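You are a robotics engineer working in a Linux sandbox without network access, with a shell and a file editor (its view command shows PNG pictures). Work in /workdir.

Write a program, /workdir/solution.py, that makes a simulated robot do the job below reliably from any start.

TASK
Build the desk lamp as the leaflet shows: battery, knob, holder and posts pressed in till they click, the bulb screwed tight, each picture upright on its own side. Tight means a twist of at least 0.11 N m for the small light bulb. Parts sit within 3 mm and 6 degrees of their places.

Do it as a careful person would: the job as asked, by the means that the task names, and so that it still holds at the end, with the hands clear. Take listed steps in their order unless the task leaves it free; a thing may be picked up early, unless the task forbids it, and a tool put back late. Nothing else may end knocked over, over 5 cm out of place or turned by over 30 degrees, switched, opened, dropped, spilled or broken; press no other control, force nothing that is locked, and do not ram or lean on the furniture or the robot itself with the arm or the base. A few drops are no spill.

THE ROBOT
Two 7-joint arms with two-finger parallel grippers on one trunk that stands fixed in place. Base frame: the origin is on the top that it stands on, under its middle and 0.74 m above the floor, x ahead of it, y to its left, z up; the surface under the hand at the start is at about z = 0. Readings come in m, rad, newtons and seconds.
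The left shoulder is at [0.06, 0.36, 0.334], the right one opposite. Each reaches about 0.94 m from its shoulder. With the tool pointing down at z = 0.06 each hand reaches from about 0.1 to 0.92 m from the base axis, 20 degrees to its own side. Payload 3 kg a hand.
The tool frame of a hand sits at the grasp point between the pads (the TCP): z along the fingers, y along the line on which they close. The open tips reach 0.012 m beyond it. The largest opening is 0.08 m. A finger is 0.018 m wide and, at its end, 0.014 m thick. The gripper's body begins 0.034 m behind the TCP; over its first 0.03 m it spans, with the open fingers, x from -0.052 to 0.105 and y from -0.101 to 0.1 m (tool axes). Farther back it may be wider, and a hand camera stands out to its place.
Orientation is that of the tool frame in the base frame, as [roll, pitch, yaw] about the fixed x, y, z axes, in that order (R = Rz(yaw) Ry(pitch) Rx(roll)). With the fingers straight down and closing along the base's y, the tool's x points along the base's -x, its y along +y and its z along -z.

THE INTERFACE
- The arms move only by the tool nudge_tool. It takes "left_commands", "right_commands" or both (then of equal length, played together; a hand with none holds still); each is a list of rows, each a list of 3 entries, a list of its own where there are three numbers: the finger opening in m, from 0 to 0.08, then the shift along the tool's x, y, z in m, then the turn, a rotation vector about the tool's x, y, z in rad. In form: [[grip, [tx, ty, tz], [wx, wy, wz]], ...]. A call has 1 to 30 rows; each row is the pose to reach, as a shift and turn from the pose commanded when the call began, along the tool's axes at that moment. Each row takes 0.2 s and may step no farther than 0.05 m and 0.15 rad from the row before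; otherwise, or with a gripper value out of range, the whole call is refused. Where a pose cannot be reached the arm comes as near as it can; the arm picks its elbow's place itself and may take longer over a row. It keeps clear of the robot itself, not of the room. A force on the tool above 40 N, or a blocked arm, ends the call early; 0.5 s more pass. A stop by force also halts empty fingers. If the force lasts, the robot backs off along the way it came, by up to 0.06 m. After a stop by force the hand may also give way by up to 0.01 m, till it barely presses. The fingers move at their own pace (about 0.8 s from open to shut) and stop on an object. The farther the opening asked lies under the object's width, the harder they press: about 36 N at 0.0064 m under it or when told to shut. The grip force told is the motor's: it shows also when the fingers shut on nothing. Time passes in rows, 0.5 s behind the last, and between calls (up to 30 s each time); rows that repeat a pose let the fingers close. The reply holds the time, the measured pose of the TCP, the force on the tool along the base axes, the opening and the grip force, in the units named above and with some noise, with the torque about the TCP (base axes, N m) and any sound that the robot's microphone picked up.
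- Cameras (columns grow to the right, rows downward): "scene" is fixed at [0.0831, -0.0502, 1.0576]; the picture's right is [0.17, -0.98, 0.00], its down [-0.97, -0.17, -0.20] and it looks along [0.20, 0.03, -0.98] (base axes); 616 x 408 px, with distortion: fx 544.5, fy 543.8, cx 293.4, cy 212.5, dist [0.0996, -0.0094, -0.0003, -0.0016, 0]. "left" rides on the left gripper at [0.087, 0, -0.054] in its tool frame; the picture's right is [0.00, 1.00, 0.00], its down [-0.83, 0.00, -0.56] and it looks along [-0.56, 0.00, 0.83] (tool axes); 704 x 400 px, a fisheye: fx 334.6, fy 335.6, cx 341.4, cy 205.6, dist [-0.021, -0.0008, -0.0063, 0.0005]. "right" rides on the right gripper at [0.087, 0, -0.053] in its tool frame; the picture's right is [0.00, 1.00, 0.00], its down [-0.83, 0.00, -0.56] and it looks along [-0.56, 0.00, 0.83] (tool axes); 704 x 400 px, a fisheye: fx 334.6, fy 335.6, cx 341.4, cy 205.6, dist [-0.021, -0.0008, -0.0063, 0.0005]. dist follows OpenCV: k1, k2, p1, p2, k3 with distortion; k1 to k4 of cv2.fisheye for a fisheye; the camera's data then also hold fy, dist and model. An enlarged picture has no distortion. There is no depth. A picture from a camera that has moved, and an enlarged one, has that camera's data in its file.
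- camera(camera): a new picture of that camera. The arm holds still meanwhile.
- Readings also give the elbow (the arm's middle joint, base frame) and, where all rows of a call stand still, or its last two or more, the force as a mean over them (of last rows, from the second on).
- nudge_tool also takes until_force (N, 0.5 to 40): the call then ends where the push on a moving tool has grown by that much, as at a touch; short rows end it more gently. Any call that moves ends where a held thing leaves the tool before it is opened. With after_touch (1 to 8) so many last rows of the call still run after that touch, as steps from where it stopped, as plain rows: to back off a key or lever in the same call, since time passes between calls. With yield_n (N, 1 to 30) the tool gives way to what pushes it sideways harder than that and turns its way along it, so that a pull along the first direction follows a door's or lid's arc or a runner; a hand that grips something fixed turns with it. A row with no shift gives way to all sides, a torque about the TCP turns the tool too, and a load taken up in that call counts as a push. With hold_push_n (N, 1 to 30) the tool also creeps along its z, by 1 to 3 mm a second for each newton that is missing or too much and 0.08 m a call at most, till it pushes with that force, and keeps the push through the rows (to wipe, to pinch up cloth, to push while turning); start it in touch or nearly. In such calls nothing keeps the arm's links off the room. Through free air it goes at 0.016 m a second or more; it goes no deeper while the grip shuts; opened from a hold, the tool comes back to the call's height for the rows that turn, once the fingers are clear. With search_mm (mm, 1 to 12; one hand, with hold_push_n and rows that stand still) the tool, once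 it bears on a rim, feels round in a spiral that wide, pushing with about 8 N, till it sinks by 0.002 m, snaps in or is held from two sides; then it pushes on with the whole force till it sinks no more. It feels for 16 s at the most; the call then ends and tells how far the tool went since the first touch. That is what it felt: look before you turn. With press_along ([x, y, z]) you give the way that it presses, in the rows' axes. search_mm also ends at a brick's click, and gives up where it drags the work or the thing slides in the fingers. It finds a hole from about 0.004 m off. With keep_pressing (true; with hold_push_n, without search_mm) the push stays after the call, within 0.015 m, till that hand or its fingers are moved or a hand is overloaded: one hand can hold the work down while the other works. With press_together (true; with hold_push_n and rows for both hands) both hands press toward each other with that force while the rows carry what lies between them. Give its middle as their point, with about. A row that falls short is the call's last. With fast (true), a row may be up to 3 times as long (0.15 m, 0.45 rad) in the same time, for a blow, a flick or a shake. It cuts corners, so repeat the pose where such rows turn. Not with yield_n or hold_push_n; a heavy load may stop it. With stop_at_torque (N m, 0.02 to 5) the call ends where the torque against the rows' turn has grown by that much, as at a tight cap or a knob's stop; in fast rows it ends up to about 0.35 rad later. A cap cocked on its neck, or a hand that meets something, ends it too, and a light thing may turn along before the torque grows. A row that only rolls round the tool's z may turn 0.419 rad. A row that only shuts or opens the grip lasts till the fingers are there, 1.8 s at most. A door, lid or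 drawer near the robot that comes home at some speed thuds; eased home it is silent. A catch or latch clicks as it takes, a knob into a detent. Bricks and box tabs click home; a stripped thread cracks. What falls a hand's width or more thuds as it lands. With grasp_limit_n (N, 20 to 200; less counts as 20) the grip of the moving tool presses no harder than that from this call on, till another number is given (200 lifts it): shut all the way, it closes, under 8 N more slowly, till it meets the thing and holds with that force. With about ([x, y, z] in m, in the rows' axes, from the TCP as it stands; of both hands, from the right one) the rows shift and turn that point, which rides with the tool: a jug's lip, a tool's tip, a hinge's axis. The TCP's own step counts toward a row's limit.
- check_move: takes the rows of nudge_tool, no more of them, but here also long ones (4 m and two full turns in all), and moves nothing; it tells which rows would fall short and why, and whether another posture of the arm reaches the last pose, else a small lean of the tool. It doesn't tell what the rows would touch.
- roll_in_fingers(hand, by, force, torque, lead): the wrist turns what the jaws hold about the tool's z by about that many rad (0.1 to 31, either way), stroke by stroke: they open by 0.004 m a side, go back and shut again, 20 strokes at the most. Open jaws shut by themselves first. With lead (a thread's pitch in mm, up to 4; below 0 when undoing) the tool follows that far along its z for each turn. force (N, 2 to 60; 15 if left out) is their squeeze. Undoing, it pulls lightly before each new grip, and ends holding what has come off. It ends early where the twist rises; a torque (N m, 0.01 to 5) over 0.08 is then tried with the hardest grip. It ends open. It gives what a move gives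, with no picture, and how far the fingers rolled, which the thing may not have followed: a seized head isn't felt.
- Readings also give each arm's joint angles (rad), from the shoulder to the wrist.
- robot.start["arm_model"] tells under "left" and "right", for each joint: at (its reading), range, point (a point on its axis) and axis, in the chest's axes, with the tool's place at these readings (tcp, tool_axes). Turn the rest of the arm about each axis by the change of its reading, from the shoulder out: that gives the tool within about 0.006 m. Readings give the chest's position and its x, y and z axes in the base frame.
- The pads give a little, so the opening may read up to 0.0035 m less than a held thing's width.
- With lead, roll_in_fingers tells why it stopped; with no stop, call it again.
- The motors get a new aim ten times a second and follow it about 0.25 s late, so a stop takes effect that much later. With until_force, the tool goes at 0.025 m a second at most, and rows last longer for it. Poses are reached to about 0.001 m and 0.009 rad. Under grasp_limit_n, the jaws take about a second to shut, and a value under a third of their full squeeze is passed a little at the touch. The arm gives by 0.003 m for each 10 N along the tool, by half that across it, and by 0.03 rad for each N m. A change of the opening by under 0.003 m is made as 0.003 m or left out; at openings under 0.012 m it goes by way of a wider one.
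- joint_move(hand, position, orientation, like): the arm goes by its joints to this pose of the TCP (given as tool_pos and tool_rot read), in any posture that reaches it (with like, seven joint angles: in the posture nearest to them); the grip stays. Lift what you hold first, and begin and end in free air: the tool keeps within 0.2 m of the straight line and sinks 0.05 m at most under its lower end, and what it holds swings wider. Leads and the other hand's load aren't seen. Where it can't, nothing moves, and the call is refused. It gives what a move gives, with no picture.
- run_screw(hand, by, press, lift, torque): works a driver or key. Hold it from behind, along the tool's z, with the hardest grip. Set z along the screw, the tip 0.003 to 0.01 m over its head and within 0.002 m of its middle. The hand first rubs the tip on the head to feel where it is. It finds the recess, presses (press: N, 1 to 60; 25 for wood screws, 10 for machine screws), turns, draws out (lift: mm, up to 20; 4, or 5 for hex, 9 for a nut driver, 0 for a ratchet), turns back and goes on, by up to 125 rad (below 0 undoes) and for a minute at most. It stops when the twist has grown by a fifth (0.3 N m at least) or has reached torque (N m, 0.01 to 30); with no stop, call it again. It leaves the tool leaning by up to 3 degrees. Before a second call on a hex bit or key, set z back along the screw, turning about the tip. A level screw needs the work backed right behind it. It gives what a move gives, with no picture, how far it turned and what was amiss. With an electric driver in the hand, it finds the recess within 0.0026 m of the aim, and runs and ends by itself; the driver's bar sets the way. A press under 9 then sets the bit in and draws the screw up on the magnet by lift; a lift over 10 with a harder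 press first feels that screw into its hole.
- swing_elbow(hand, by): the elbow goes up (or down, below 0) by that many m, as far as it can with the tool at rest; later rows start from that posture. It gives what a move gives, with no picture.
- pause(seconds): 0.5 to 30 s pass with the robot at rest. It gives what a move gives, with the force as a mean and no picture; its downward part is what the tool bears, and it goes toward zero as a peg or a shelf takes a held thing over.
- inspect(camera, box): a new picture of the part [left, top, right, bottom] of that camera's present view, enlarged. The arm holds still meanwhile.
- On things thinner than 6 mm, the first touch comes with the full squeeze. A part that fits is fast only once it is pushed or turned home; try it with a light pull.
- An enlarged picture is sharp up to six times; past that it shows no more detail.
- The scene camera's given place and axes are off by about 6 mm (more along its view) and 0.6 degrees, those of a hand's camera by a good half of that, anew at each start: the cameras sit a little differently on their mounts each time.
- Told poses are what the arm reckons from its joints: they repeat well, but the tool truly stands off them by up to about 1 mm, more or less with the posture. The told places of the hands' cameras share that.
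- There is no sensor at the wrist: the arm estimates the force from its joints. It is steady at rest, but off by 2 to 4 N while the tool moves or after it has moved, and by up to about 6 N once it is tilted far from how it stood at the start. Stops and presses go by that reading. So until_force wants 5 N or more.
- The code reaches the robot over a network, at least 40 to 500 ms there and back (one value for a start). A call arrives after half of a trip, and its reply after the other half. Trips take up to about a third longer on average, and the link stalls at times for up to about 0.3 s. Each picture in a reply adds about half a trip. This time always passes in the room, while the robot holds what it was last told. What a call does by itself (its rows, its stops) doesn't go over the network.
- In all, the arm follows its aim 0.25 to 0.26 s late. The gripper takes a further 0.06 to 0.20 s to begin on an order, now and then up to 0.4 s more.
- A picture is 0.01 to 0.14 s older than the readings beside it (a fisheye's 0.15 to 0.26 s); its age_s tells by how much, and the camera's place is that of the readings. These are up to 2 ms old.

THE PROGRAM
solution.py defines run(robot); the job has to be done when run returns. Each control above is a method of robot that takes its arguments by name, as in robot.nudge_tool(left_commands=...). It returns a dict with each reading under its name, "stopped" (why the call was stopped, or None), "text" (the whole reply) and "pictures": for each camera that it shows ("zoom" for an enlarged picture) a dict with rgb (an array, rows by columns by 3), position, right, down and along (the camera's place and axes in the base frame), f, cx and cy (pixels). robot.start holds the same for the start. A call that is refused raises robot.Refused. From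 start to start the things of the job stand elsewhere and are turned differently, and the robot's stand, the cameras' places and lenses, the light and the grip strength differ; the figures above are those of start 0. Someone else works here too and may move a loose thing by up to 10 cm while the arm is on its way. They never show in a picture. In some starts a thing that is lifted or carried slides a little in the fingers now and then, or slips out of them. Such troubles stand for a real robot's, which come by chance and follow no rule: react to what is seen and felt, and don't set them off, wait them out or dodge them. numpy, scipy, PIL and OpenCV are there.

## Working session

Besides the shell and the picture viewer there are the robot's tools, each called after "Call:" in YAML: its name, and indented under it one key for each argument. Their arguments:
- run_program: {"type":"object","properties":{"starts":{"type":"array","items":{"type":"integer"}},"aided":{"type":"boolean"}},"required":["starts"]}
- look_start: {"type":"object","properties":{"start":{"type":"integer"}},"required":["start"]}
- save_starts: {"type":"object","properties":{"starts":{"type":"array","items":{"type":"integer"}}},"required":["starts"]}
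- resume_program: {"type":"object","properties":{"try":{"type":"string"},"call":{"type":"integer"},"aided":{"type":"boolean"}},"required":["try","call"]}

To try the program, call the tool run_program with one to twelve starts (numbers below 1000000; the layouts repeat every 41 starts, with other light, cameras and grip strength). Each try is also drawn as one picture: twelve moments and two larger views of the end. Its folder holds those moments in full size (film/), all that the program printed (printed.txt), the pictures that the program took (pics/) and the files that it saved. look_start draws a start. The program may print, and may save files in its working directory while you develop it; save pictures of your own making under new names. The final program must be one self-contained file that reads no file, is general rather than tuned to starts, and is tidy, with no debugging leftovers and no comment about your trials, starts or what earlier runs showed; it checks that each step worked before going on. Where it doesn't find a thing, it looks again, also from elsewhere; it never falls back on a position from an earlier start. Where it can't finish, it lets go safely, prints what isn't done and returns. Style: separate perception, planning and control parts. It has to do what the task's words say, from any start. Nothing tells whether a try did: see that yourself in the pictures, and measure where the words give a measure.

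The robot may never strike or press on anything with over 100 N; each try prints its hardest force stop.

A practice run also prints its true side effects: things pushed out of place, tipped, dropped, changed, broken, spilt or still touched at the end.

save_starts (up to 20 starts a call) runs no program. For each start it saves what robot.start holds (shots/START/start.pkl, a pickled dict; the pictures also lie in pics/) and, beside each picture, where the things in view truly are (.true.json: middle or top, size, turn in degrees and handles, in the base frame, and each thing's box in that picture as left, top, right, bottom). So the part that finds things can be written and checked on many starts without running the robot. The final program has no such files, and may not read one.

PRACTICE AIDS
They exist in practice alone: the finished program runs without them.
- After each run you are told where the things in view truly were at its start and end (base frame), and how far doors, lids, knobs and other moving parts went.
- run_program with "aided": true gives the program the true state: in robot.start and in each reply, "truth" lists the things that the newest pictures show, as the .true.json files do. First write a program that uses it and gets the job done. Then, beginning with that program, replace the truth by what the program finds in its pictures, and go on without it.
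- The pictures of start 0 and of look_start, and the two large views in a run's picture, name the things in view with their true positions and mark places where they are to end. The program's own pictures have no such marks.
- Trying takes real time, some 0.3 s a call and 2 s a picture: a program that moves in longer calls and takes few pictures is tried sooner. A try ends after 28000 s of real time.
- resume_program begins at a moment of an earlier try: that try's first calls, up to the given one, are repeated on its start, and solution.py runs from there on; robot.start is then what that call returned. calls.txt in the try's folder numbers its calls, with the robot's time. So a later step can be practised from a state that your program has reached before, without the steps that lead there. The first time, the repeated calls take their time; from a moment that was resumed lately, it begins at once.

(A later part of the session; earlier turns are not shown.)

```bash
cd /workdir/dev; wc -l p*.py; cat p0_geo.py p1_shapes.py p2_kit.py
```

```text
    72 p0_geo.py
   115 p1_shapes.py
    86 p2_kit.py
   284 p3_vision.py
   168 p4_find.py
   328 p5_plan.py
   327 p6_moves.py
   272 p7_control.py
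   172 p8_scout.py
   349 p9_build.py
  2173 total
import itertools
import math
from contextlib import suppress
from dataclasses import dataclass, field, replace
from functools import cached_property

import cv2
import numpy as np
from numpy.linalg import inv
from scipy.optimize import least_squares, linear_sum_assignment
from scipy.spatial import ConvexHull
from scipy.spatial.transform import Rotation

MM = 1e-3
HANDS = ("left", "right")
OTHER = {"left": "right", "right": "left"}


# ======================================================================================
# Geometry: poses are 4 x 4 matrices, lengths are metres, angles are radians
# ======================================================================================

def shift(x=0.0, y=0.0, z=0.0):
    pose = np.eye(4)
    pose[:3, 3] = x, y, z
    return pose


def turn(x=0.0, y=0.0, z=0.0):
    """The pose of a rotation vector."""
    pose = np.eye(4)
    pose[:3, :3] = cv2.Rodrigues(np.array([x, y, z], float))[0]
    return pose


def flat_pose(x, y, yaw, z=0.0):
    return shift(x, y, z) @ turn(z=yaw)


def step_pose(step):
    """The pose of a six-vector: a shift, then a rotation vector."""
    return shift(*step[:3]) @ turn(*step[3:])


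def step_of(pose):
    return np.r_[pose[:3, 3], Rotation.from_matrix(pose[:3, :3]).as_rotvec()]


def apply(pose, points):
    return np.asarray(points, float) @ pose[:3, :3].T + pose[:3, 3]


def unit(v):
    return v / np.maximum(np.linalg.norm(v, axis=-1, keepdims=True), 1e-12)


def gap(a, b):
    """Distance and angle between two poses."""
    step = step_of(inv(a) @ b)
    return float(np.linalg.norm(step[:3])), float(np.linalg.norm(step[3:]))


def yaw_of(pose):
    return math.atan2(pose[1, 0], pose[0, 0])


def lean_of(pose):
    """Angle between a pose's z axis and the vertical."""
    return math.acos(np.clip(pose[2, 2], -1, 1))


FINGERS_DOWN = turn(y=math.pi)


# ======================================================================================
# Shapes: what things look like and how much room they take (drawn in mm)
# ======================================================================================

WOOD, DARK, WHITE, RED, BLUE, YELLOW, GREEN, TABLE, ANY = range(9)


def box(x, y, z):
    """Corners of a box; each argument is a range, or a width about zero."""
    spans = [(-a / 2, a / 2) if np.isscalar(a) else a for a in (x, y, z)]
    return np.array([(a, b, c) for a in spans[0] for b in spans[1] for c in spans[2]], float)


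def rounded(corners, radius):
    """Points of a box whose edges are rounded off."""
    ways = unit(np.array([way for way in itertools.product((-1.0, 0.0, 1.0), repeat=3) if any(way)]))
    return ((corners - radius * np.sign(corners - corners.mean(0)))[:, None] + radius * ways).reshape(-1, 3)


def ring(radius, z, x=0.0, y=0.0, sides=36):
    angle = np.arange(sides) * 2 * math.pi / sides
    return np.c_[x + radius * np.cos(angle), y + radius * np.sin(angle), np.full(sides, z)]


def square(width, z, x=0.0, y=0.0):
    return np.array([(-1, -1, 0), (1, -1, 0), (1, 1, 0), (-1, 1, 0)]) * width / 2 + (x, y, z)


def lathe(*profile, x=0.0, y=0.0):
    """Points of a round body from (radius, height) pairs."""
    return np.vstack([ring(radius, z, x, y) for radius, z in profile])


class Solid:
    """A convex piece of one colour. One that isn't `traced` only hides what lies behind it."""

    def __init__(self, points, colour=ANY, traced=True):
        self.points, self.colour, self.traced = np.asarray(points, float) * MM, colour, traced
        hull = ConvexHull(self.points)
        self.planes = np.unique(hull.equations.round(7), axis=0)
        normals = hull.equations[:, :3]
        self.edges = [(*self.points[np.delete(hull.simplices[i], k)], normals[i], normals[j])
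                      for i, near in enumerate(hull.neighbors) for k, j in enumerate(near)
                      if traced and j > i and normals[i] @ normals[j] < 1 - 1e-6]


class Mark:
    """A hole or a print on a face of a solid, given by its rim."""

    def __init__(self, rim, colour=DARK, traced=True):
        self.points, self.colour, self.traced = np.asarray(rim, float) * MM, colour, traced
        self.normal = unit(np.cross(self.points[1] - self.points[0], self.points[2] - self.points[1]) * 1e6)
        self.edges = [(a, b, self.normal, -self.normal)
                      for a, b in zip(self.points, np.roll(self.points, -1, 0)) if traced]


class Shape:
    """Solids and marks, with their edges tabled.

    `bulk` lists the boxes that others must keep out of; `kind` is the shape that this one is built on."""

    def __init__(self, *pieces, bulk=None, kind=None):
        self.pieces, self.kind = pieces, kind or self
        self.solids = [p for p in pieces if isinstance(p, Solid)]
        self.points = np.vstack([p.points for p in self.solids])
        self.main_colour, self.colours = pieces[0].colour, {p.colour for p in pieces} - {ANY}
        self.low, self.high = self.points.min(0), self.points.max(0)
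        self.middle = (self.low + self.high) / 2
        self.radius = float(np.linalg.norm(self.points - self.middle, axis=1).max())
        self.corners = box(*zip(self.low, self.high))
        self.bulk = [np.array(b) * MM for b in bulk] if bulk else [self.corners]
        self.planes = np.vstack([p.planes for p in self.solids])
        self.first_plane = np.cumsum([0] + [len(p.planes) for p in self.solids[:-1]])
        self.edges = np.array([e for p in pieces for e in p.edges]).reshape(-1, 4, 3)
        self.inside = np.array([p.points.mean(0) for p in pieces for _ in p.edges]).reshape(-1, 3)
        self.colour = np.array([p.colour for p in pieces for _ in p.edges], int)
        self.sharp = np.einsum("ij,ij->i", self.edges[:, 2], self.edges[:, 3]) < 0.5

    def hides(self, eye, points):
        """Which of the points can't be seen from the eye (all in the shape's frame)."""
        start = self.planes[:, :3] @ eye + self.planes[:, 3] + 0.08 * MM
        rate = (points - eye) @ self.planes[:, :3].T
        crossing = -start / np.where(np.abs(rate) < 1e-12, 1e-12, rate)
        enter = np.maximum.reduceat(np.where(rate < 0, crossing, 0), self.first_plane, axis=1)
        leave = np.minimum.reduceat(np.where(rate < 0, 1, crossing), self.first_plane, axis=1)
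        return (enter < np.minimum(leave, 1)).any(1)


@dataclass
class Thing:
    shape: Shape
    pose: np.ndarray

    @property
    def middle(self):
        return apply(self.pose, self.shape.middle)

    @property
    def corners(self):
        return apply(self.pose, self.shape.corners)


def grown(thing, margin):
    """The corners of a thing's box, moved out by a margin."""
    shape = thing.shape
    return apply(thing.pose, shape.corners + margin * np.sign(shape.corners - shape.middle))


def joined(first, *others):
    """The things as one rigid thing, in the first one's frame."""
    pieces = [type(piece)(apply(inv(first.pose) @ thing.pose, piece.points) / MM, piece.colour, piece.traced)
              for thing in others for piece in thing.shape.pieces]
    return Thing(Shape(*first.shape.pieces, *pieces, kind=first.shape), first.pose) if others else first


# ======================================================================================
# The kit. The base's frame has x toward the knob's side and y toward the back.
# ======================================================================================

DECK = 20.0
LAMP_AXIS_Y = 30.0
POST_HOLES = [(x, LAMP_AXIS_Y + y) for y in (40, -40) for x in (-40, 40)]
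CLIP_X, SHAFT_X, CONTROLS_Y = -25.0, 36.0, -58.0
STAND_PLACES = [(x, 35.0, 18.0) for x in (-78, -26, 26, 78)]
RACK_PLACES = [(x, 0.0, 4.0) for x in (-123, -41, 41, 123)]
QUADRANTS = [(s, t) for s in (-1, 1) for t in (-1, 1)]


def clip_walls():
    ends = [box((s * 25, s * 27.5), 32.8, (DECK, 29)) for s in (-1, 1)]
    sides = [box((s * 12, s * 25), (t * 13.9, t * 16.4), (DECK, 29)) for s, t in QUADRANTS]
    return [wall + (CLIP_X, CONTROLS_Y, 0) for wall in ends + sides]


def post_pieces(at=(0, 0, 0)):
    prongs = [np.vstack([box((2 * s, 8 * s), (2 * t, 8 * t), (0, 106)), box((3 * s, 8 * s), (3 * t, 8 * t), (106, 110))])
              for s, t in QUADRANTS]
    return [*[Solid(prong + at, DARK) for prong in prongs], Solid(box(8, 8, (0, 110)) + at, DARK, traced=False),
            Solid(lathe((3, 110), (3, 117.8), (1.8, 119)) + at, DARK)]


def peg(width):
    return np.vstack([square(width, 0), square(width, -9.6), square(width - 2.8, -11)])


def panel_shape(colour):
    print_rim = ring(17, 0)[:, [0, 2, 1]] + (0, -1.5, 55)
    return Shape(Solid(np.vstack([box(71, 3, (3, 109)), box(67, 3, (0, 3))]), WOOD),
                 Mark(print_rim, colour, traced=False), Mark(print_rim * (-1, -1, 1), colour, traced=False))


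BASE = Shape(
    Solid(box(120, 180, (2.3, DECK)), WOOD),
    *[Mark(square(10.8, DECK, x, y)) for x, y in POST_HOLES], Mark(square(14.8, DECK, 0, LAMP_AXIS_Y)),
    *[Solid(wall, DARK) for wall in clip_walls()],
    Solid(lathe((8, DECK), (8, 24), x=SHAFT_X, y=CONTROLS_Y)),
    Solid(lathe((3, 24), (3, 34), (2, 35), x=SHAFT_X, y=CONTROLS_Y)),
    bulk=[box(120, 180, (0, DECK)), *clip_walls(), box(7, 7, (DECK, 35)) + (SHAFT_X, CONTROLS_Y, 0)])
BATTERY = Shape(
    Solid(rounded(box((-24.25, 20.75), 26.5, (0, 17)), 1.5), BLUE),
    Mark(square(1, 0) * (11.5, 24.5, 0) + (14, 0, 17), WHITE),
    Solid(box((20.75, 24.25), 20, (5, 12)), traced=False))
KNOB = Shape(Solid(lathe((11.8, 0), (11.8, 15), (10.5, 16.5)), RED))
HOLDER = Shape(Solid(lathe((14, 0), (14, 26)), WHITE), Solid(peg(14), WHITE), Mark(ring(7.3, 26), ANY))
BULB = Shape(
    Solid(lathe(*[(17.5 * math.cos(a), 43.5 + 17.5 * math.sin(a)) for a in np.linspace(-0.35, 1.5, 13)], (9.4, 24)), WHITE),
    Solid(lathe((8.4, 17.4), (12.4, 34)), WHITE), Solid(lathe((3.7, 0), (6.7, 3), (6.7, 18))),
    bulk=[box(35, 35, (28, 61)), box(22, 22, (17, 28)), box(14, 14, (0, 17))])
POST = Shape(*post_pieces(), Solid(peg(10), DARK))
PANELS = {"tree": panel_shape(GREEN), "rocket": panel_shape(BLUE), "star": panel_shape(YELLOW), "heart": panel_shape(RED)}
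ROOF = Shape(
    Solid(box(108, 108, (0, 6)), WOOD),
    *[Mark(ring(3.8, 6, 40 * s, 40 * t), ANY) for s, t in QUADRANTS],
    *[Mark(ring(5, 6, 12 * (s + t), 12 * (s - t)), ANY) for s, t in QUADRANTS],
    Solid(lathe((9, 6), (9, 23), (8, 24)), DARK), bulk=[box(108, 108, (0, 6)), box(18, 18, (6, 24))])

STAND = Shape(Solid(box(200, 110, (0, 18)), WOOD), *[Mark(square(16, 18, x, -30)) for x in (-52, 52)])
FULL_STAND = Shape(*STAND.pieces, *[Solid(box(16, 16, (0, 110)) + at, DARK) for at in STAND_PLACES], kind=STAND)
RACK = Shape(Solid(box(332, 60, (0, 20)), WOOD))
FULL_RACK = Shape(*RACK.pieces, *[Solid(box(71, 3, (16, 109)) + at, traced=False) for at in RACK_PLACES], kind=RACK)
LEAFLET = Shape(Solid(box(420, (0, 300), (-3, 0)), WHITE), bulk=[box(420, (-6, 300), (-170, 0))])
LEAFLET_FOOT = Shape(Solid(box(420, (0, 70), (-3, 0)), WHITE))
FINGER = Shape(Solid(box(19, (0, 15), (-8.5, 12))),
               Solid([(x, y, z) for x in (-10, 10) for y, z in ((9, -8), (15, 12), (19, -8), (30, -34), (19, -34))]))
PALM = Shape(Solid(box(48, 208, (-150, -34))), Solid(box((-52, 115), 48, (-95, -40))))


def stances(shape, turns, *tilts, period=2 * math.pi):
    """The ways in which a shape may rest on the table: each tilt, turned in steps about the vertical."""
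    rests = [shift(z=-apply(tilt, shape.points)[:, 2].min()) @ tilt for tilt in tilts or [np.eye(4)]]
    return [turn(z=period * k / turns) @ rest for rest in rests for k in range(turns)]


ON_SIDE, ON_HEAD = turn(y=math.pi / 2), turn(x=math.pi)
STANCES = {
    BASE: stances(BASE, 60), STAND: stances(STAND, 60), RACK: stances(RACK, 45, period=math.pi),
    LEAFLET_FOOT: [turn(z=a - math.pi / 2) @ shift(z=0.006) @ turn(x=math.pi / 3) for a in np.linspace(-0.4, 0.4, 21)],
    BATTERY: stances(BATTERY, 24), KNOB: stances(KNOB, 1), HOLDER: stances(HOLDER, 24, ON_SIDE),
    BULB: stances(BULB, 24, turn(y=1.31)), ROOF: stances(ROOF, 15, period=math.pi / 2)}
```

```bash
cd /workdir/dev; cat p3_vision.py p4_find.py
```

```text
# ======================================================================================
# Perception: pictures, their colours, and fitting shapes to them
# ======================================================================================

# Mean and spread of log(red / green), log(blue / green) and log brightness, each less the table's.
TINTS = [(TABLE, (0.0, -0.01, -0.05), (0.035, 0.06, 0.4)), (TABLE, (0.05, -0.08, -0.4), (0.04, 0.06, 0.3)),
         (WHITE, (0.14, 0.07, 0.25), (0.045, 0.08, 0.4)), (WOOD, (0.33, -0.25, -0.05), (0.07, 0.09, 0.4)),
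         (DARK, (0.14, 0.08, -1.0), (0.08, 0.15, 0.25)), (DARK, (0.3, -0.15, -1.6), (0.2, 0.3, 0.4)),
         (RED, (1.1, 0.0, -0.6), (0.3, 0.12, 0.5)), (BLUE, (-0.3, 0.6, -0.5), (0.2, 0.17, 0.5)),
         (GREEN, (-0.6, -0.68, -0.3), (0.2, 0.15, 0.5)), (YELLOW, (0.35, -1.3, -0.4), (0.12, 0.4, 0.6))]


def contrast(change):
    """The size of a change in red, green and blue; a change of hue counts for more than one of brightness."""
    return np.sqrt(change.mean(-1) ** 2 + 4 * change.var(-1))


class View:
    """An enlarged (distortion-free) picture with the pose of its camera: x right, y down, z ahead.

    `balance` is the table's tint in this camera; `hands` are the robot's own parts that may be in the way."""

    def __init__(self, picture, pose, balance=None, hands=()):
        self.rgb, self.pose, self.hands = picture["rgb"], pose, list(hands)
        self.f, self.centre = picture["f"], np.array([picture["cx"], picture["cy"]])
        self.size = np.array(self.rgb.shape[1::-1])
        self._blurred = {}
        self.balance = self._table_tint() if balance is None else balance

    def blurred(self, sigma):
        if sigma not in self._blurred:
            self._blurred[sigma] = cv2.GaussianBlur(self.rgb.astype(np.float32), (0, 0), sigma)
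        return self._blurred[sigma]

    def _tints(self):
        red, green, blue = np.log(self.blurred(1.5) + 4).transpose(2, 0, 1)
        return np.stack([red - green, blue - green, (red + green + blue) / 3])

    def _table_tint(self):
        tints = self._tints()[:, ::4, ::4].reshape(3, -1)
        return np.median(tints[:, tints[0] < np.percentile(tints[0], 55)], axis=1)

    @cached_property
    def colours(self):
        tints = self._tints()
        cost = [sum(((t - float(zero + m)) / s) ** 2 + 2 * math.log(s) for t, zero, m, s in zip(tints, self.balance, mean, spread))
                for _, mean, spread in TINTS]
        return np.array([colour for colour, _, _ in TINTS], np.uint8)[np.argmin(cost, axis=0)]

    def edge_maps(self, width):
        """For normals at 0, 45, 90 and 135 degrees: how clear an edge lies within about `width` px of each pixel."""
        image, maps = np.log(self.blurred(1.5) + 12), []
        down, across = np.gradient(image, axis=(0, 1))
        for angle in np.arange(4) * math.pi / 4:
            slope = contrast(math.cos(angle) * across + math.sin(angle) * down)
            near = cv2.dilate(slope ** 2 / (slope ** 2 + 0.02 ** 2), np.ones((int(width) | 1,) * 2, np.uint8))
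            maps.append(cv2.GaussianBlur(near, (0, 0), width / 2))
        return np.array(maps)

    def colours_at(self, pixels):
        x, y = np.moveaxis(np.clip(pixels.round().astype(int), 0, self.size - 1), -1, 0)
        return self.colours[y, x]

    def pixels(self, points):
        """Where points given in the camera's frame appear."""
        return self.f * points[..., :2] / np.maximum(points[..., 2:], 1e-3) + self.centre

    def shows(self, pixels, border=3):
        return ((pixels > border) & (pixels < self.size - 1 - border)).all(-1)

    def hidden(self, points, things):
        """Which of the points (room frame) lie behind one of the things or the hands."""
        eye, out = self.pose[:3, 3], np.zeros(len(points), bool)
        rays = unit(points - eye)
        for thing in [*things, *self.hands]:
            ahead = thing.middle - eye
            near = ~out & (ahead @ ahead - np.maximum(rays @ ahead, 0) ** 2 < thing.shape.radius ** 2)
            if near.any():
                back = inv(thing.pose)
                out[near] = thing.shape.hides(apply(back, eye), apply(back, points[near]))
        return out

    def flattened(self, centre, count, pitch, things=()):
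        """The colours on a level grid of 2 * count + 1 points a side, rows along y; ANY where it can't be seen."""
        steps = np.arange(-count, count + 1) * pitch
        points = centre + np.stack([*np.meshgrid(steps, steps), np.zeros((len(steps),) * 2)], -1).reshape(-1, 3)
        pixels = self.pixels(apply(inv(self.pose), points))
        seen = self.shows(pixels)
        seen[seen] = ~self.hidden(points[seen], things)
        return np.where(seen, self.colours_at(pixels), ANY).reshape(len(steps), -1)


@dataclass
class Outline:
    """Samples of a shape's visible edges: in the shape's frame, in the picture, and what lies inside them."""
    points: np.ndarray
    pixels: np.ndarray
    normals: np.ndarray
    edge: np.ndarray
    colour: np.ndarray
    rim: np.ndarray

    @property
    def weights(self):
        """What each sample counts for in a match: more on the rim, and more if its direction is rare."""
        weight = np.where(self.rim, 1, 0.3)
        weight = weight / ((self.normals @ self.normals.T) ** 8 @ weight + 10)
        return weight / (weight.sum() + 0.1)


def outline(view, shape, pose, blockers=(), count=400):
    """The outline of a shape whose pose is given in the camera's frame."""
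    eye = inv(pose)[:3, 3]
    a, b = shape.edges[:, 0], shape.edges[:, 1]
    front = np.einsum("ij,ikj->ik", eye - a, shape.edges[:, 2:]) > 0
    rim = front[:, 0] != front[:, 1]
    edges = np.flatnonzero(rim | (front[:, 0] & shape.sharp))
    ends = view.pixels(apply(pose, shape.edges[edges, :2]))
    length = np.minimum(np.linalg.norm(ends[:, 1] - ends[:, 0], axis=1), 3000)
    total = np.cumsum(length)
    at = np.arange(1, total[-1], min(max(total[-1] / count, 2.5), 12))
    which = np.searchsorted(total, at)
    edge = edges[which]
    points = b[edge] + ((total[which] - at) / length[which])[:, None] * (a[edge] - b[edge])
    seen = apply(pose, points)
    pixels = view.pixels(seen)
    keep = view.shows(pixels) & (seen[:, 2] > 0.02)
    keep[keep] = ~shape.hides(eye, points[keep]) & ~view.hidden(apply(view.pose, seen[keep]), blockers)
    edge, points, pixels = edge[keep], points[keep], pixels[keep]
    along = unit(view.pixels(apply(pose, points + 1e-4 * unit(b[edge] - a[edge]))) - pixels)
    normals = along[:, ::-1] * (1, -1)
    inward = view.pixels(apply(pose, points + 1e-4 * unit(shape.inside[edge] - points))) - pixels
    normals *= np.where((inward * normals).sum(1) > 0, -1, 1)[:, None]
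    return Outline(points, pixels, normals, edge, shape.colour[edge], rim[edge])


def find_edges(view, line, reach):
    """For each sample of an outline: how far outward the picture's edge lies (px), and how clear it is."""
    step = max(1.0, reach / 8)
    steps = np.arange(-math.ceil(reach / step) - 3, math.ceil(reach / step) + 4) * step
    image = view.blurred(0.7 if step < 2 else 1.5 if step < 4 else 3.0)
    places = line.pixels[:, None] + steps[:, None] * line.normals[:, None]
    sideways = 2 * step * line.normals[:, None, ::-1] * (1, -1)
    profile = sum(cv2.remap(image, (places + k * sideways).astype(np.float32), None, cv2.INTER_LINEAR,
                            borderMode=cv2.BORDER_REPLICATE) for k in (-1, 0, 1)) / 3
    slope = contrast((profile[:, 2:] - profile[:, :-2]) / (profile.mean((1, 2), keepdims=True) + 12))
    before, here, after = slope[:, 1:-3], slope[:, 2:-2], slope[:, 3:-1]
    own = (view.colours_at(places) == line.colour[:, None]) | (line.colour == ANY)[:, None]
    suits = np.where(own[:, :-6], 1, 0.4) * np.where(own[:, 6:] & line.rim[:, None], 0.6, 1)
    clear = suits * here ** 2 / (here ** 2 + 0.05 ** 2) * ((here >= before) & (here > after))
    merit = clear * np.sqrt(here) * np.exp(-0.7 * (steps[3:-3] / reach) ** 2)
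    best, rows = merit.argmax(1), np.arange(len(merit))
    before, here, after = before[rows, best], here[rows, best], after[rows, best]
    fine = np.clip(0.5 * (after - before) / np.maximum(2 * here - before - after, 1e-6), -0.5, 0.5)
    return steps[3:-3][best] + fine * step, clear[rows, best]


@dataclass
class Sighting:
    """A shape in a view. `place` gives its pose in the camera's frame for the unknowns of a fit."""
    view: View
    shape: Shape
    place: object
    blockers: list = field(default_factory=list)

    def edges(self, x, reach):
        """The outline, the picture's edges within `reach` (m) of it, and that reach in px."""
        pose = self.place(x)
        line = outline(self.view, self.shape, pose, self.blockers)
        if len(line.points) < 8:
            return None
        window = float(np.clip(reach * self.view.f / apply(pose, line.points)[:, 2].mean(), 2.0, 60.0))
        return (line, *find_edges(self.view, line, window), window)

    def match(self, x):
        """How well the picture bears the shape out, from 0 to 1."""
        found = self.edges(x, 1.0 * MM)
        if found is None:
            return 0.0
        line, offset, clear, window = found
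        return float(line.weights @ (clear / (1 + (offset / (0.5 * window)) ** 4)))


def match_of(view, shape, pose, blockers=()):
    return Sighting(view, shape, lambda _: inv(view.pose) @ pose, blockers).match(None)


def likeliest(view, thing, poses, count):
    """Of many poses near a thing's own, the few distinct ones that lay its outline best on the picture's edges."""
    line = outline(view, thing.shape, inv(view.pose) @ thing.pose, count=250)
    seen = inv(view.pose) @ poses
    pixels = view.pixels(line.points @ seen[:, :3, :3].transpose(0, 2, 1) + seen[:, None, :3, 3])
    x, y = np.moveaxis(np.clip(pixels.round().astype(int), 0, view.size - 1), -1, 0)
    facing = np.round(np.arctan2(*line.normals.T[::-1]) * 4 / math.pi).astype(int) % 4
    scores, best = view.edge_maps(5)[facing, y, x] @ line.weights, []
    for _ in range(count):
        best.append(int(np.argmax(scores)))
        scores[np.abs(pixels - pixels[best[-1]]).max((1, 2), initial=0) < 15] = -1
    return poses[best]


def adjust(sightings, spread, reaches):
    """Finds the unknowns (zero, give or take `spread`) that lay the sighted shapes on the pictures' edges.

    `reaches` are the distances (m) within which edges are looked for, round by round."""
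    spread = np.asarray(spread, float)
    x = np.zeros(len(spread))
    for reach in reaches:
        found = [(s, *edges) for s in sightings if (edges := s.edges(x, reach))]
        for _ in range(3):
            gram, pull = np.diag(spread ** -2), -x / spread ** 2
            for s, line, offset, clear, window in found:
                def miss(at):
                    moved = s.view.pixels(apply(s.place(at), line.points)) - line.pixels
                    return offset - (moved * line.normals).sum(1)
                now = miss(x)
                jac = np.stack([(now - miss(x + d)) * 1e5 for d in 1e-5 * np.eye(len(x))], 1)
                weight = clear * np.where(line.rim, 1, 0.4) / (1 + (now / (0.35 * window)) ** 2) ** 2 / window ** 2
                gram += jac.T @ (jac * weight[:, None])
                pull += jac.T @ (now * weight)
            x = x + np.linalg.solve(gram, pull)
    return x


def narrowing(reach):
    """Reaches for `adjust`, from the given one down to a fine one."""
    return np.geomspace(reach, 0.45 * MM, 3 + int(math.log(max(reach / MM, 1)) / 0.5))


def refine(views, thing, frame, spread, reach, blockers=()):
    """Fits a thing that may be off by `spread`: along and about the frame's axes, then about its own z.

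    Returns its pose and how well it matches."""
    local = inv(frame) @ thing.pose

    def pose(x):
        return frame @ step_pose(x[:6]) @ local @ turn(z=x[6])

    sightings = [Sighting(view, thing.shape, lambda x, back=inv(view.pose): back @ pose(x), blockers) for view in views]
    x = adjust(sightings, np.maximum(spread, 1e-6), narrowing(reach))
    return pose(x), max(s.match(x) for s in sightings)


def silhouette(view, thing, centre, count, pitch):
    """The thing's colours as they would show on the grid of `View.flattened`; TABLE beside it."""
    eye, out = view.pose[:3, 3], np.full((2 * count + 1,) * 2, TABLE, np.uint8)
    for piece in thing.shape.pieces:
        rays = apply(thing.pose, piece.points) - eye
        if isinstance(piece, Mark) and rays[0] @ thing.pose[:3, :3] @ piece.normal > 0:
            continue
        level = eye[:2] + rays[:, :2] * (centre[2] - eye[2]) / np.minimum(rays[:, 2:], -0.02)
        corners = (16 * ((level - centre[:2]) / pitch + count)).round().astype(np.int32)
        cv2.fillConvexPoly(out, cv2.convexHull(corners), piece.colour, cv2.LINE_8, 4)
    return out


def search(view, shape, stances, around, radius, blockers=()):
    """Slides the shape, in each stance (a pose at the origin), over the picture near a place.

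    Returns (score, pose) for each stance, best first; a score of 1 means that all colours agree."""
    pitch = max(shape.radius / 40, radius / 70, 0.6 * MM)
    count, slide = int(1.45 * shape.radius / pitch) + 4, int(radius / pitch)
    maps, found = {}, []
    for stance in stances:
        middle = apply(stance, shape.middle)
        centre = np.array([*around[:2], round(min(middle[2], 0.02), 2)])
        if centre[2] not in maps:
            flat = view.flattened(centre, count + slide, pitch, blockers)
            maps[centre[2]] = {c: np.where(flat == ANY, 0.4, flat == c).astype(np.float32) for c in shape.colours}
        pose = shift(*(centre - middle)[:2]) @ stance
        drawn = silhouette(view, Thing(shape, pose), centre, count, pitch)
        body = (drawn != TABLE).astype(np.uint8)
        halo = cv2.dilate(body, np.ones((9, 9), np.uint8)) - body
        areas = {c: max(int((drawn == c).sum()), 1) for c in maps[centre[2]]}
        score = 0
        for colour, area in areas.items():
            weights = (drawn == colour) * area ** -0.3 / sum(a ** 0.7 for a in areas.values())
            weights = weights - (colour == shape.main_colour) * 0.8 * halo / max(halo.sum(), 1)
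            score = score + cv2.matchTemplate(maps[centre[2]][colour], weights.astype(np.float32), cv2.TM_CCORR)
        _, best, _, at = cv2.minMaxLoc(score)
        found.append((best, shift(*(np.array(at) - slide) * pitch) @ pose))
    return sorted(found, key=lambda f: -f[0])


# ======================================================================================
# Perception: finding things
# ======================================================================================

# By how much a thing may be off what is believed: along x, y, z, about x, y, z, and about its own axis.
RESTING = (0.01, 0.01, 0.7 * MM, 0.008, 0.008, 0.2, 0.0)
NEARLY = (0.004, 0.004, 0.8 * MM, 0.008, 0.008, 0.05, 0.0)
SEATED = (0.001, 0.001, 0.003, 0.03, 0.03, 0.03, 0.0)
IN_HAND = (0.002, 0.4 * MM, 0.002, 0.012, 0.05, 0.02, 0.0)
IN_OTHER_HAND = (0.002, 0.001, 0.002, 0.015, 0.05, 0.02, 0.0)
TABLE_MIDDLE, TABLE_STEPS, TABLE_PITCH = np.array([0.3, 0.0, 0.012]), 140, 0.005


@dataclass
class Find:
    score: float
    thing: Thing


def respin(view, thing, frame, spread, blockers=()):
    """Fits the turn of a round thing, which may have rolled, about its own axis; returns its pose and how well it matches."""
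    angles = np.radians(np.arange(-40, 50, 8))
    merit = [match_of(view, thing.shape, thing.pose @ turn(z=angle), blockers) - 0.05 * abs(angle) for angle in angles]
    pose = thing.pose @ turn(z=angles[np.argmax(merit)])
    return refine([view], Thing(thing.shape, pose), frame, (*spread[:6], 0.1), 1.5 * MM, blockers)


def settle(view, thing, spread, reach, blockers=()):
    """Fits a resting thing to a view."""
    frame = shift(*thing.middle)
    pose, match = refine([view], thing, frame, spread, reach, blockers)
    return respin(view, Thing(HOLDER, pose), frame, spread, blockers) if thing.shape is HOLDER else (pose, match)


def spot(view, shape, around, radius, blockers=()):
    """The likeliest pose of a shape that rests within `radius` of a place."""
    best = Find(0.0, None)
    for score, pose in search(view, shape, STANCES[shape.kind], around, radius, blockers)[:3]:
        if score > max(0.3, best.score):
            pose, match = settle(view, Thing(shape, pose), RESTING, 0.002 + 0.05 * shape.radius, blockers)
            best = max(best, Find(score * (0.5 + 0.5 * match), Thing(shape, pose)), key=lambda find: find.score)
    return best


def patches(view, shape, blockers):
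    """Places on the table that show about as much of the shape's colour as it would."""
    flat = view.flattened(TABLE_MIDDLE, TABLE_STEPS, TABLE_PITCH, blockers)
    mask = (flat == shape.main_colour).astype(np.float32)
    size = int(min(1.2 * shape.radius, 0.09) / TABLE_PITCH) + 1
    share = cv2.blur(mask, (size, size)) - cv2.blur(mask, (3 * size, 3 * size))
    for _ in range(10):
        _, most, _, at = cv2.minMaxLoc(share)
        if most < 0.12:
            return
        cv2.circle(share, at, int(shape.radius / TABLE_PITCH) + 1, 0, -1)
        place = TABLE_MIDDLE[:2] + (np.array(at) - TABLE_STEPS) * TABLE_PITCH
        if 0 < place[0] < 0.78 and abs(place[1]) < 0.66:
            yield place


def find_things(views, shapes, known):
    """Looks for the named shapes all over the table; `known` things are ruled out. Returns those found."""
    finds = []
    for name, shape in shapes.items():
        blockers = [t for t in known if t.shape.main_colour == shape.main_colour or t.corners[:, 2].max() > 0.05]
        finds += [(name, spot(view, shape, place, 0.01 + min(shape.radius, 0.12), blockers))
                  for view in views for place in patches(view, shape, blockers)]
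    found = {}
    for name, find in sorted(finds, key=lambda pair: -pair[1].score):
        if find.score > 0.5 and name not in found and not any(overlap(find.thing, other) for other in found.values()):
            found[name] = find.thing
    return found


def overlap(a, b):
    def covers(thing, point):
        return (np.abs(apply(inv(thing.pose), point) - thing.shape.middle) < thing.shape.high - thing.shape.middle + 0.004).all()
    return covers(a, b.middle) or covers(b, a.middle)


def find_leaflet(views):
    finds = [spot(view, LEAFLET_FOOT, (0.56, 0.06), 0.2) for view in views]
    best = max(finds, key=lambda find: find.score)
    if best.score < 0.15:
        return None
    return Thing(LEAFLET, refine(views, Thing(LEAFLET, best.thing.pose), shift(*best.thing.middle), RESTING, 0.008)[0])


def right_edge(views):
    """The y at which the table ends on the right, or None if no view shows it."""
    for view in views:
        flat = view.flattened(TABLE_MIDDLE * (1, 1, 0), TABLE_STEPS, TABLE_PITCH)[:, TABLE_STEPS - 25:TABLE_STEPS + 25]
        first = int(np.argmax((flat == TABLE).mean(1) > 0.5))
        if first > 3 and (flat[first - 3] != ANY).mean() > 0.5:
            return TABLE_MIDDLE[1] + (first - TABLE_STEPS) * TABLE_PITCH
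    return None


def panels_in(rack, views, names):
    """In which slot each of the named panels stands, going by their prints' colours; None if the views don't tell."""
    poses = [rack.pose @ shift(*np.array(place) * MM) for place in RACK_PLACES]
    face = np.stack(np.meshgrid(np.linspace(-25, 25, 11), 0, np.linspace(28, 85, 11)), -1).reshape(-1, 3) * MM
    votes = np.zeros((len(poses), len(names)))
    for view in views:
        for k, pose in enumerate(poses):
            pixels = view.pixels(apply(inv(view.pose) @ pose, face))
            facing = abs(unit(apply(inv(pose), view.pose[:3, 3]))[1])
            seen = view.colours_at(pixels)[view.shows(pixels)]
            votes[k] += [facing * (seen == PANELS[name].pieces[1].colour).sum() for name in names]
    slots, which = linear_sum_assignment(votes, maximize=True)
    if (votes[slots, which] < 3).sum() > (len(names) == len(poses)):
        return None
    return {names[k]: Thing(PANELS[names[k]], poses[slot]) for slot, k in zip(slots, which)}


def posts_in(stand, views, names):
    """The named posts, in those of the stand's places that look most like holding one."""
    posts = [Thing(POST, stand.pose @ shift(*np.array(place) * MM)) for place in STAND_PLACES]
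    if len(names) < len(posts):
        posts.sort(key=lambda post: -refine(views, post, post.pose, NEARLY, 0.003, [stand])[1])
    return dict(zip(names, posts))


def calibrate(views, base):
    """From views of the base by one hand: the correction to its camera's mount, and the base's pose."""
    fits = [(view, *refine([view], base, base.pose, (0.01, 0.01, 0.01, 0.03, 0.03, 0.03, 0), 0.01)) for view in views]
    seen = [(view.pose, inv(view.pose) @ pose) for view, pose, match in fits if match > 0.5]
    if len(seen) < 3:
        return None
    level = flat_pose(*base.pose[:2, 3], yaw_of(base.pose))
    noise = np.array([0.2, 0.2, 0.3, 1.5, 1.5, 0.7]) * MM
    doubt = np.array([3, 3, 5, 7, 7, 7, 20, 20, 0.4, 1.5, 1.5, 100]) * MM

    def misses(x):
        back, mount = inv(level @ step_pose(x[6:])), step_pose(x[:6])
        return np.concatenate([step_of(back @ camera @ mount @ pose) / noise for camera, pose in seen] + [x / doubt])

    fit = least_squares(misses, np.zeros(12), x_scale=MM, loss="soft_l1", f_scale=2.0)
    if np.sqrt(np.mean(fit.fun ** 2)) > 2.5:
        return None
    return step_pose(fit.x[:6]), level @ step_pose(fit.x[6:])


def in_fingers(view, held, tool, spread=IN_HAND):
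    """Fits a held thing, which may have slid or swung between the pads; returns its pose and how well it matches."""
    local = inv(tool) @ held.pose
    steps = int(0.25 * np.linalg.norm(apply(local, held.shape.points), axis=1).max() / (1.2 * MM))
    slides = np.array([shift(x * MM, 0, z * MM) for x in range(-4, 5) for z in range(-6, 14)])
    swings = np.array([turn(y=angle) for angle in np.linspace(-0.25, 0.25, 2 * steps + 1)])
    best = refine([view], held, tool, spread, 0.002)
    needed = best[1] + 0.03
    for pose in likeliest(view, held, (tool @ slides[:, None] @ swings @ local).reshape(-1, 4, 4), 5):
        for reach in (0.002, 0.001):
            pose, match = refine([view], Thing(held.shape, pose), tool, spread, reach)
        if match > needed:
            best, needed = (pose, match), match
    return respin(view, Thing(held.shape, best[0]), tool, spread) if held.shape in (HOLDER, ROOF) else best


def in_seat(view, thing, blockers):
    """Fits a thing that should be in its seat, but may stand proud; returns its pose and how well it matches."""
    best = refine([view], thing, thing.pose, SEATED, 0.003, blockers)
    for height in (0.004, 0.008):
        other = refine([view], Thing(thing.shape, shift(z=height) @ thing.pose), thing.pose, SEATED, 0.003, blockers)
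        best = other if other[1] > best[1] + 0.1 else best
    return best
```

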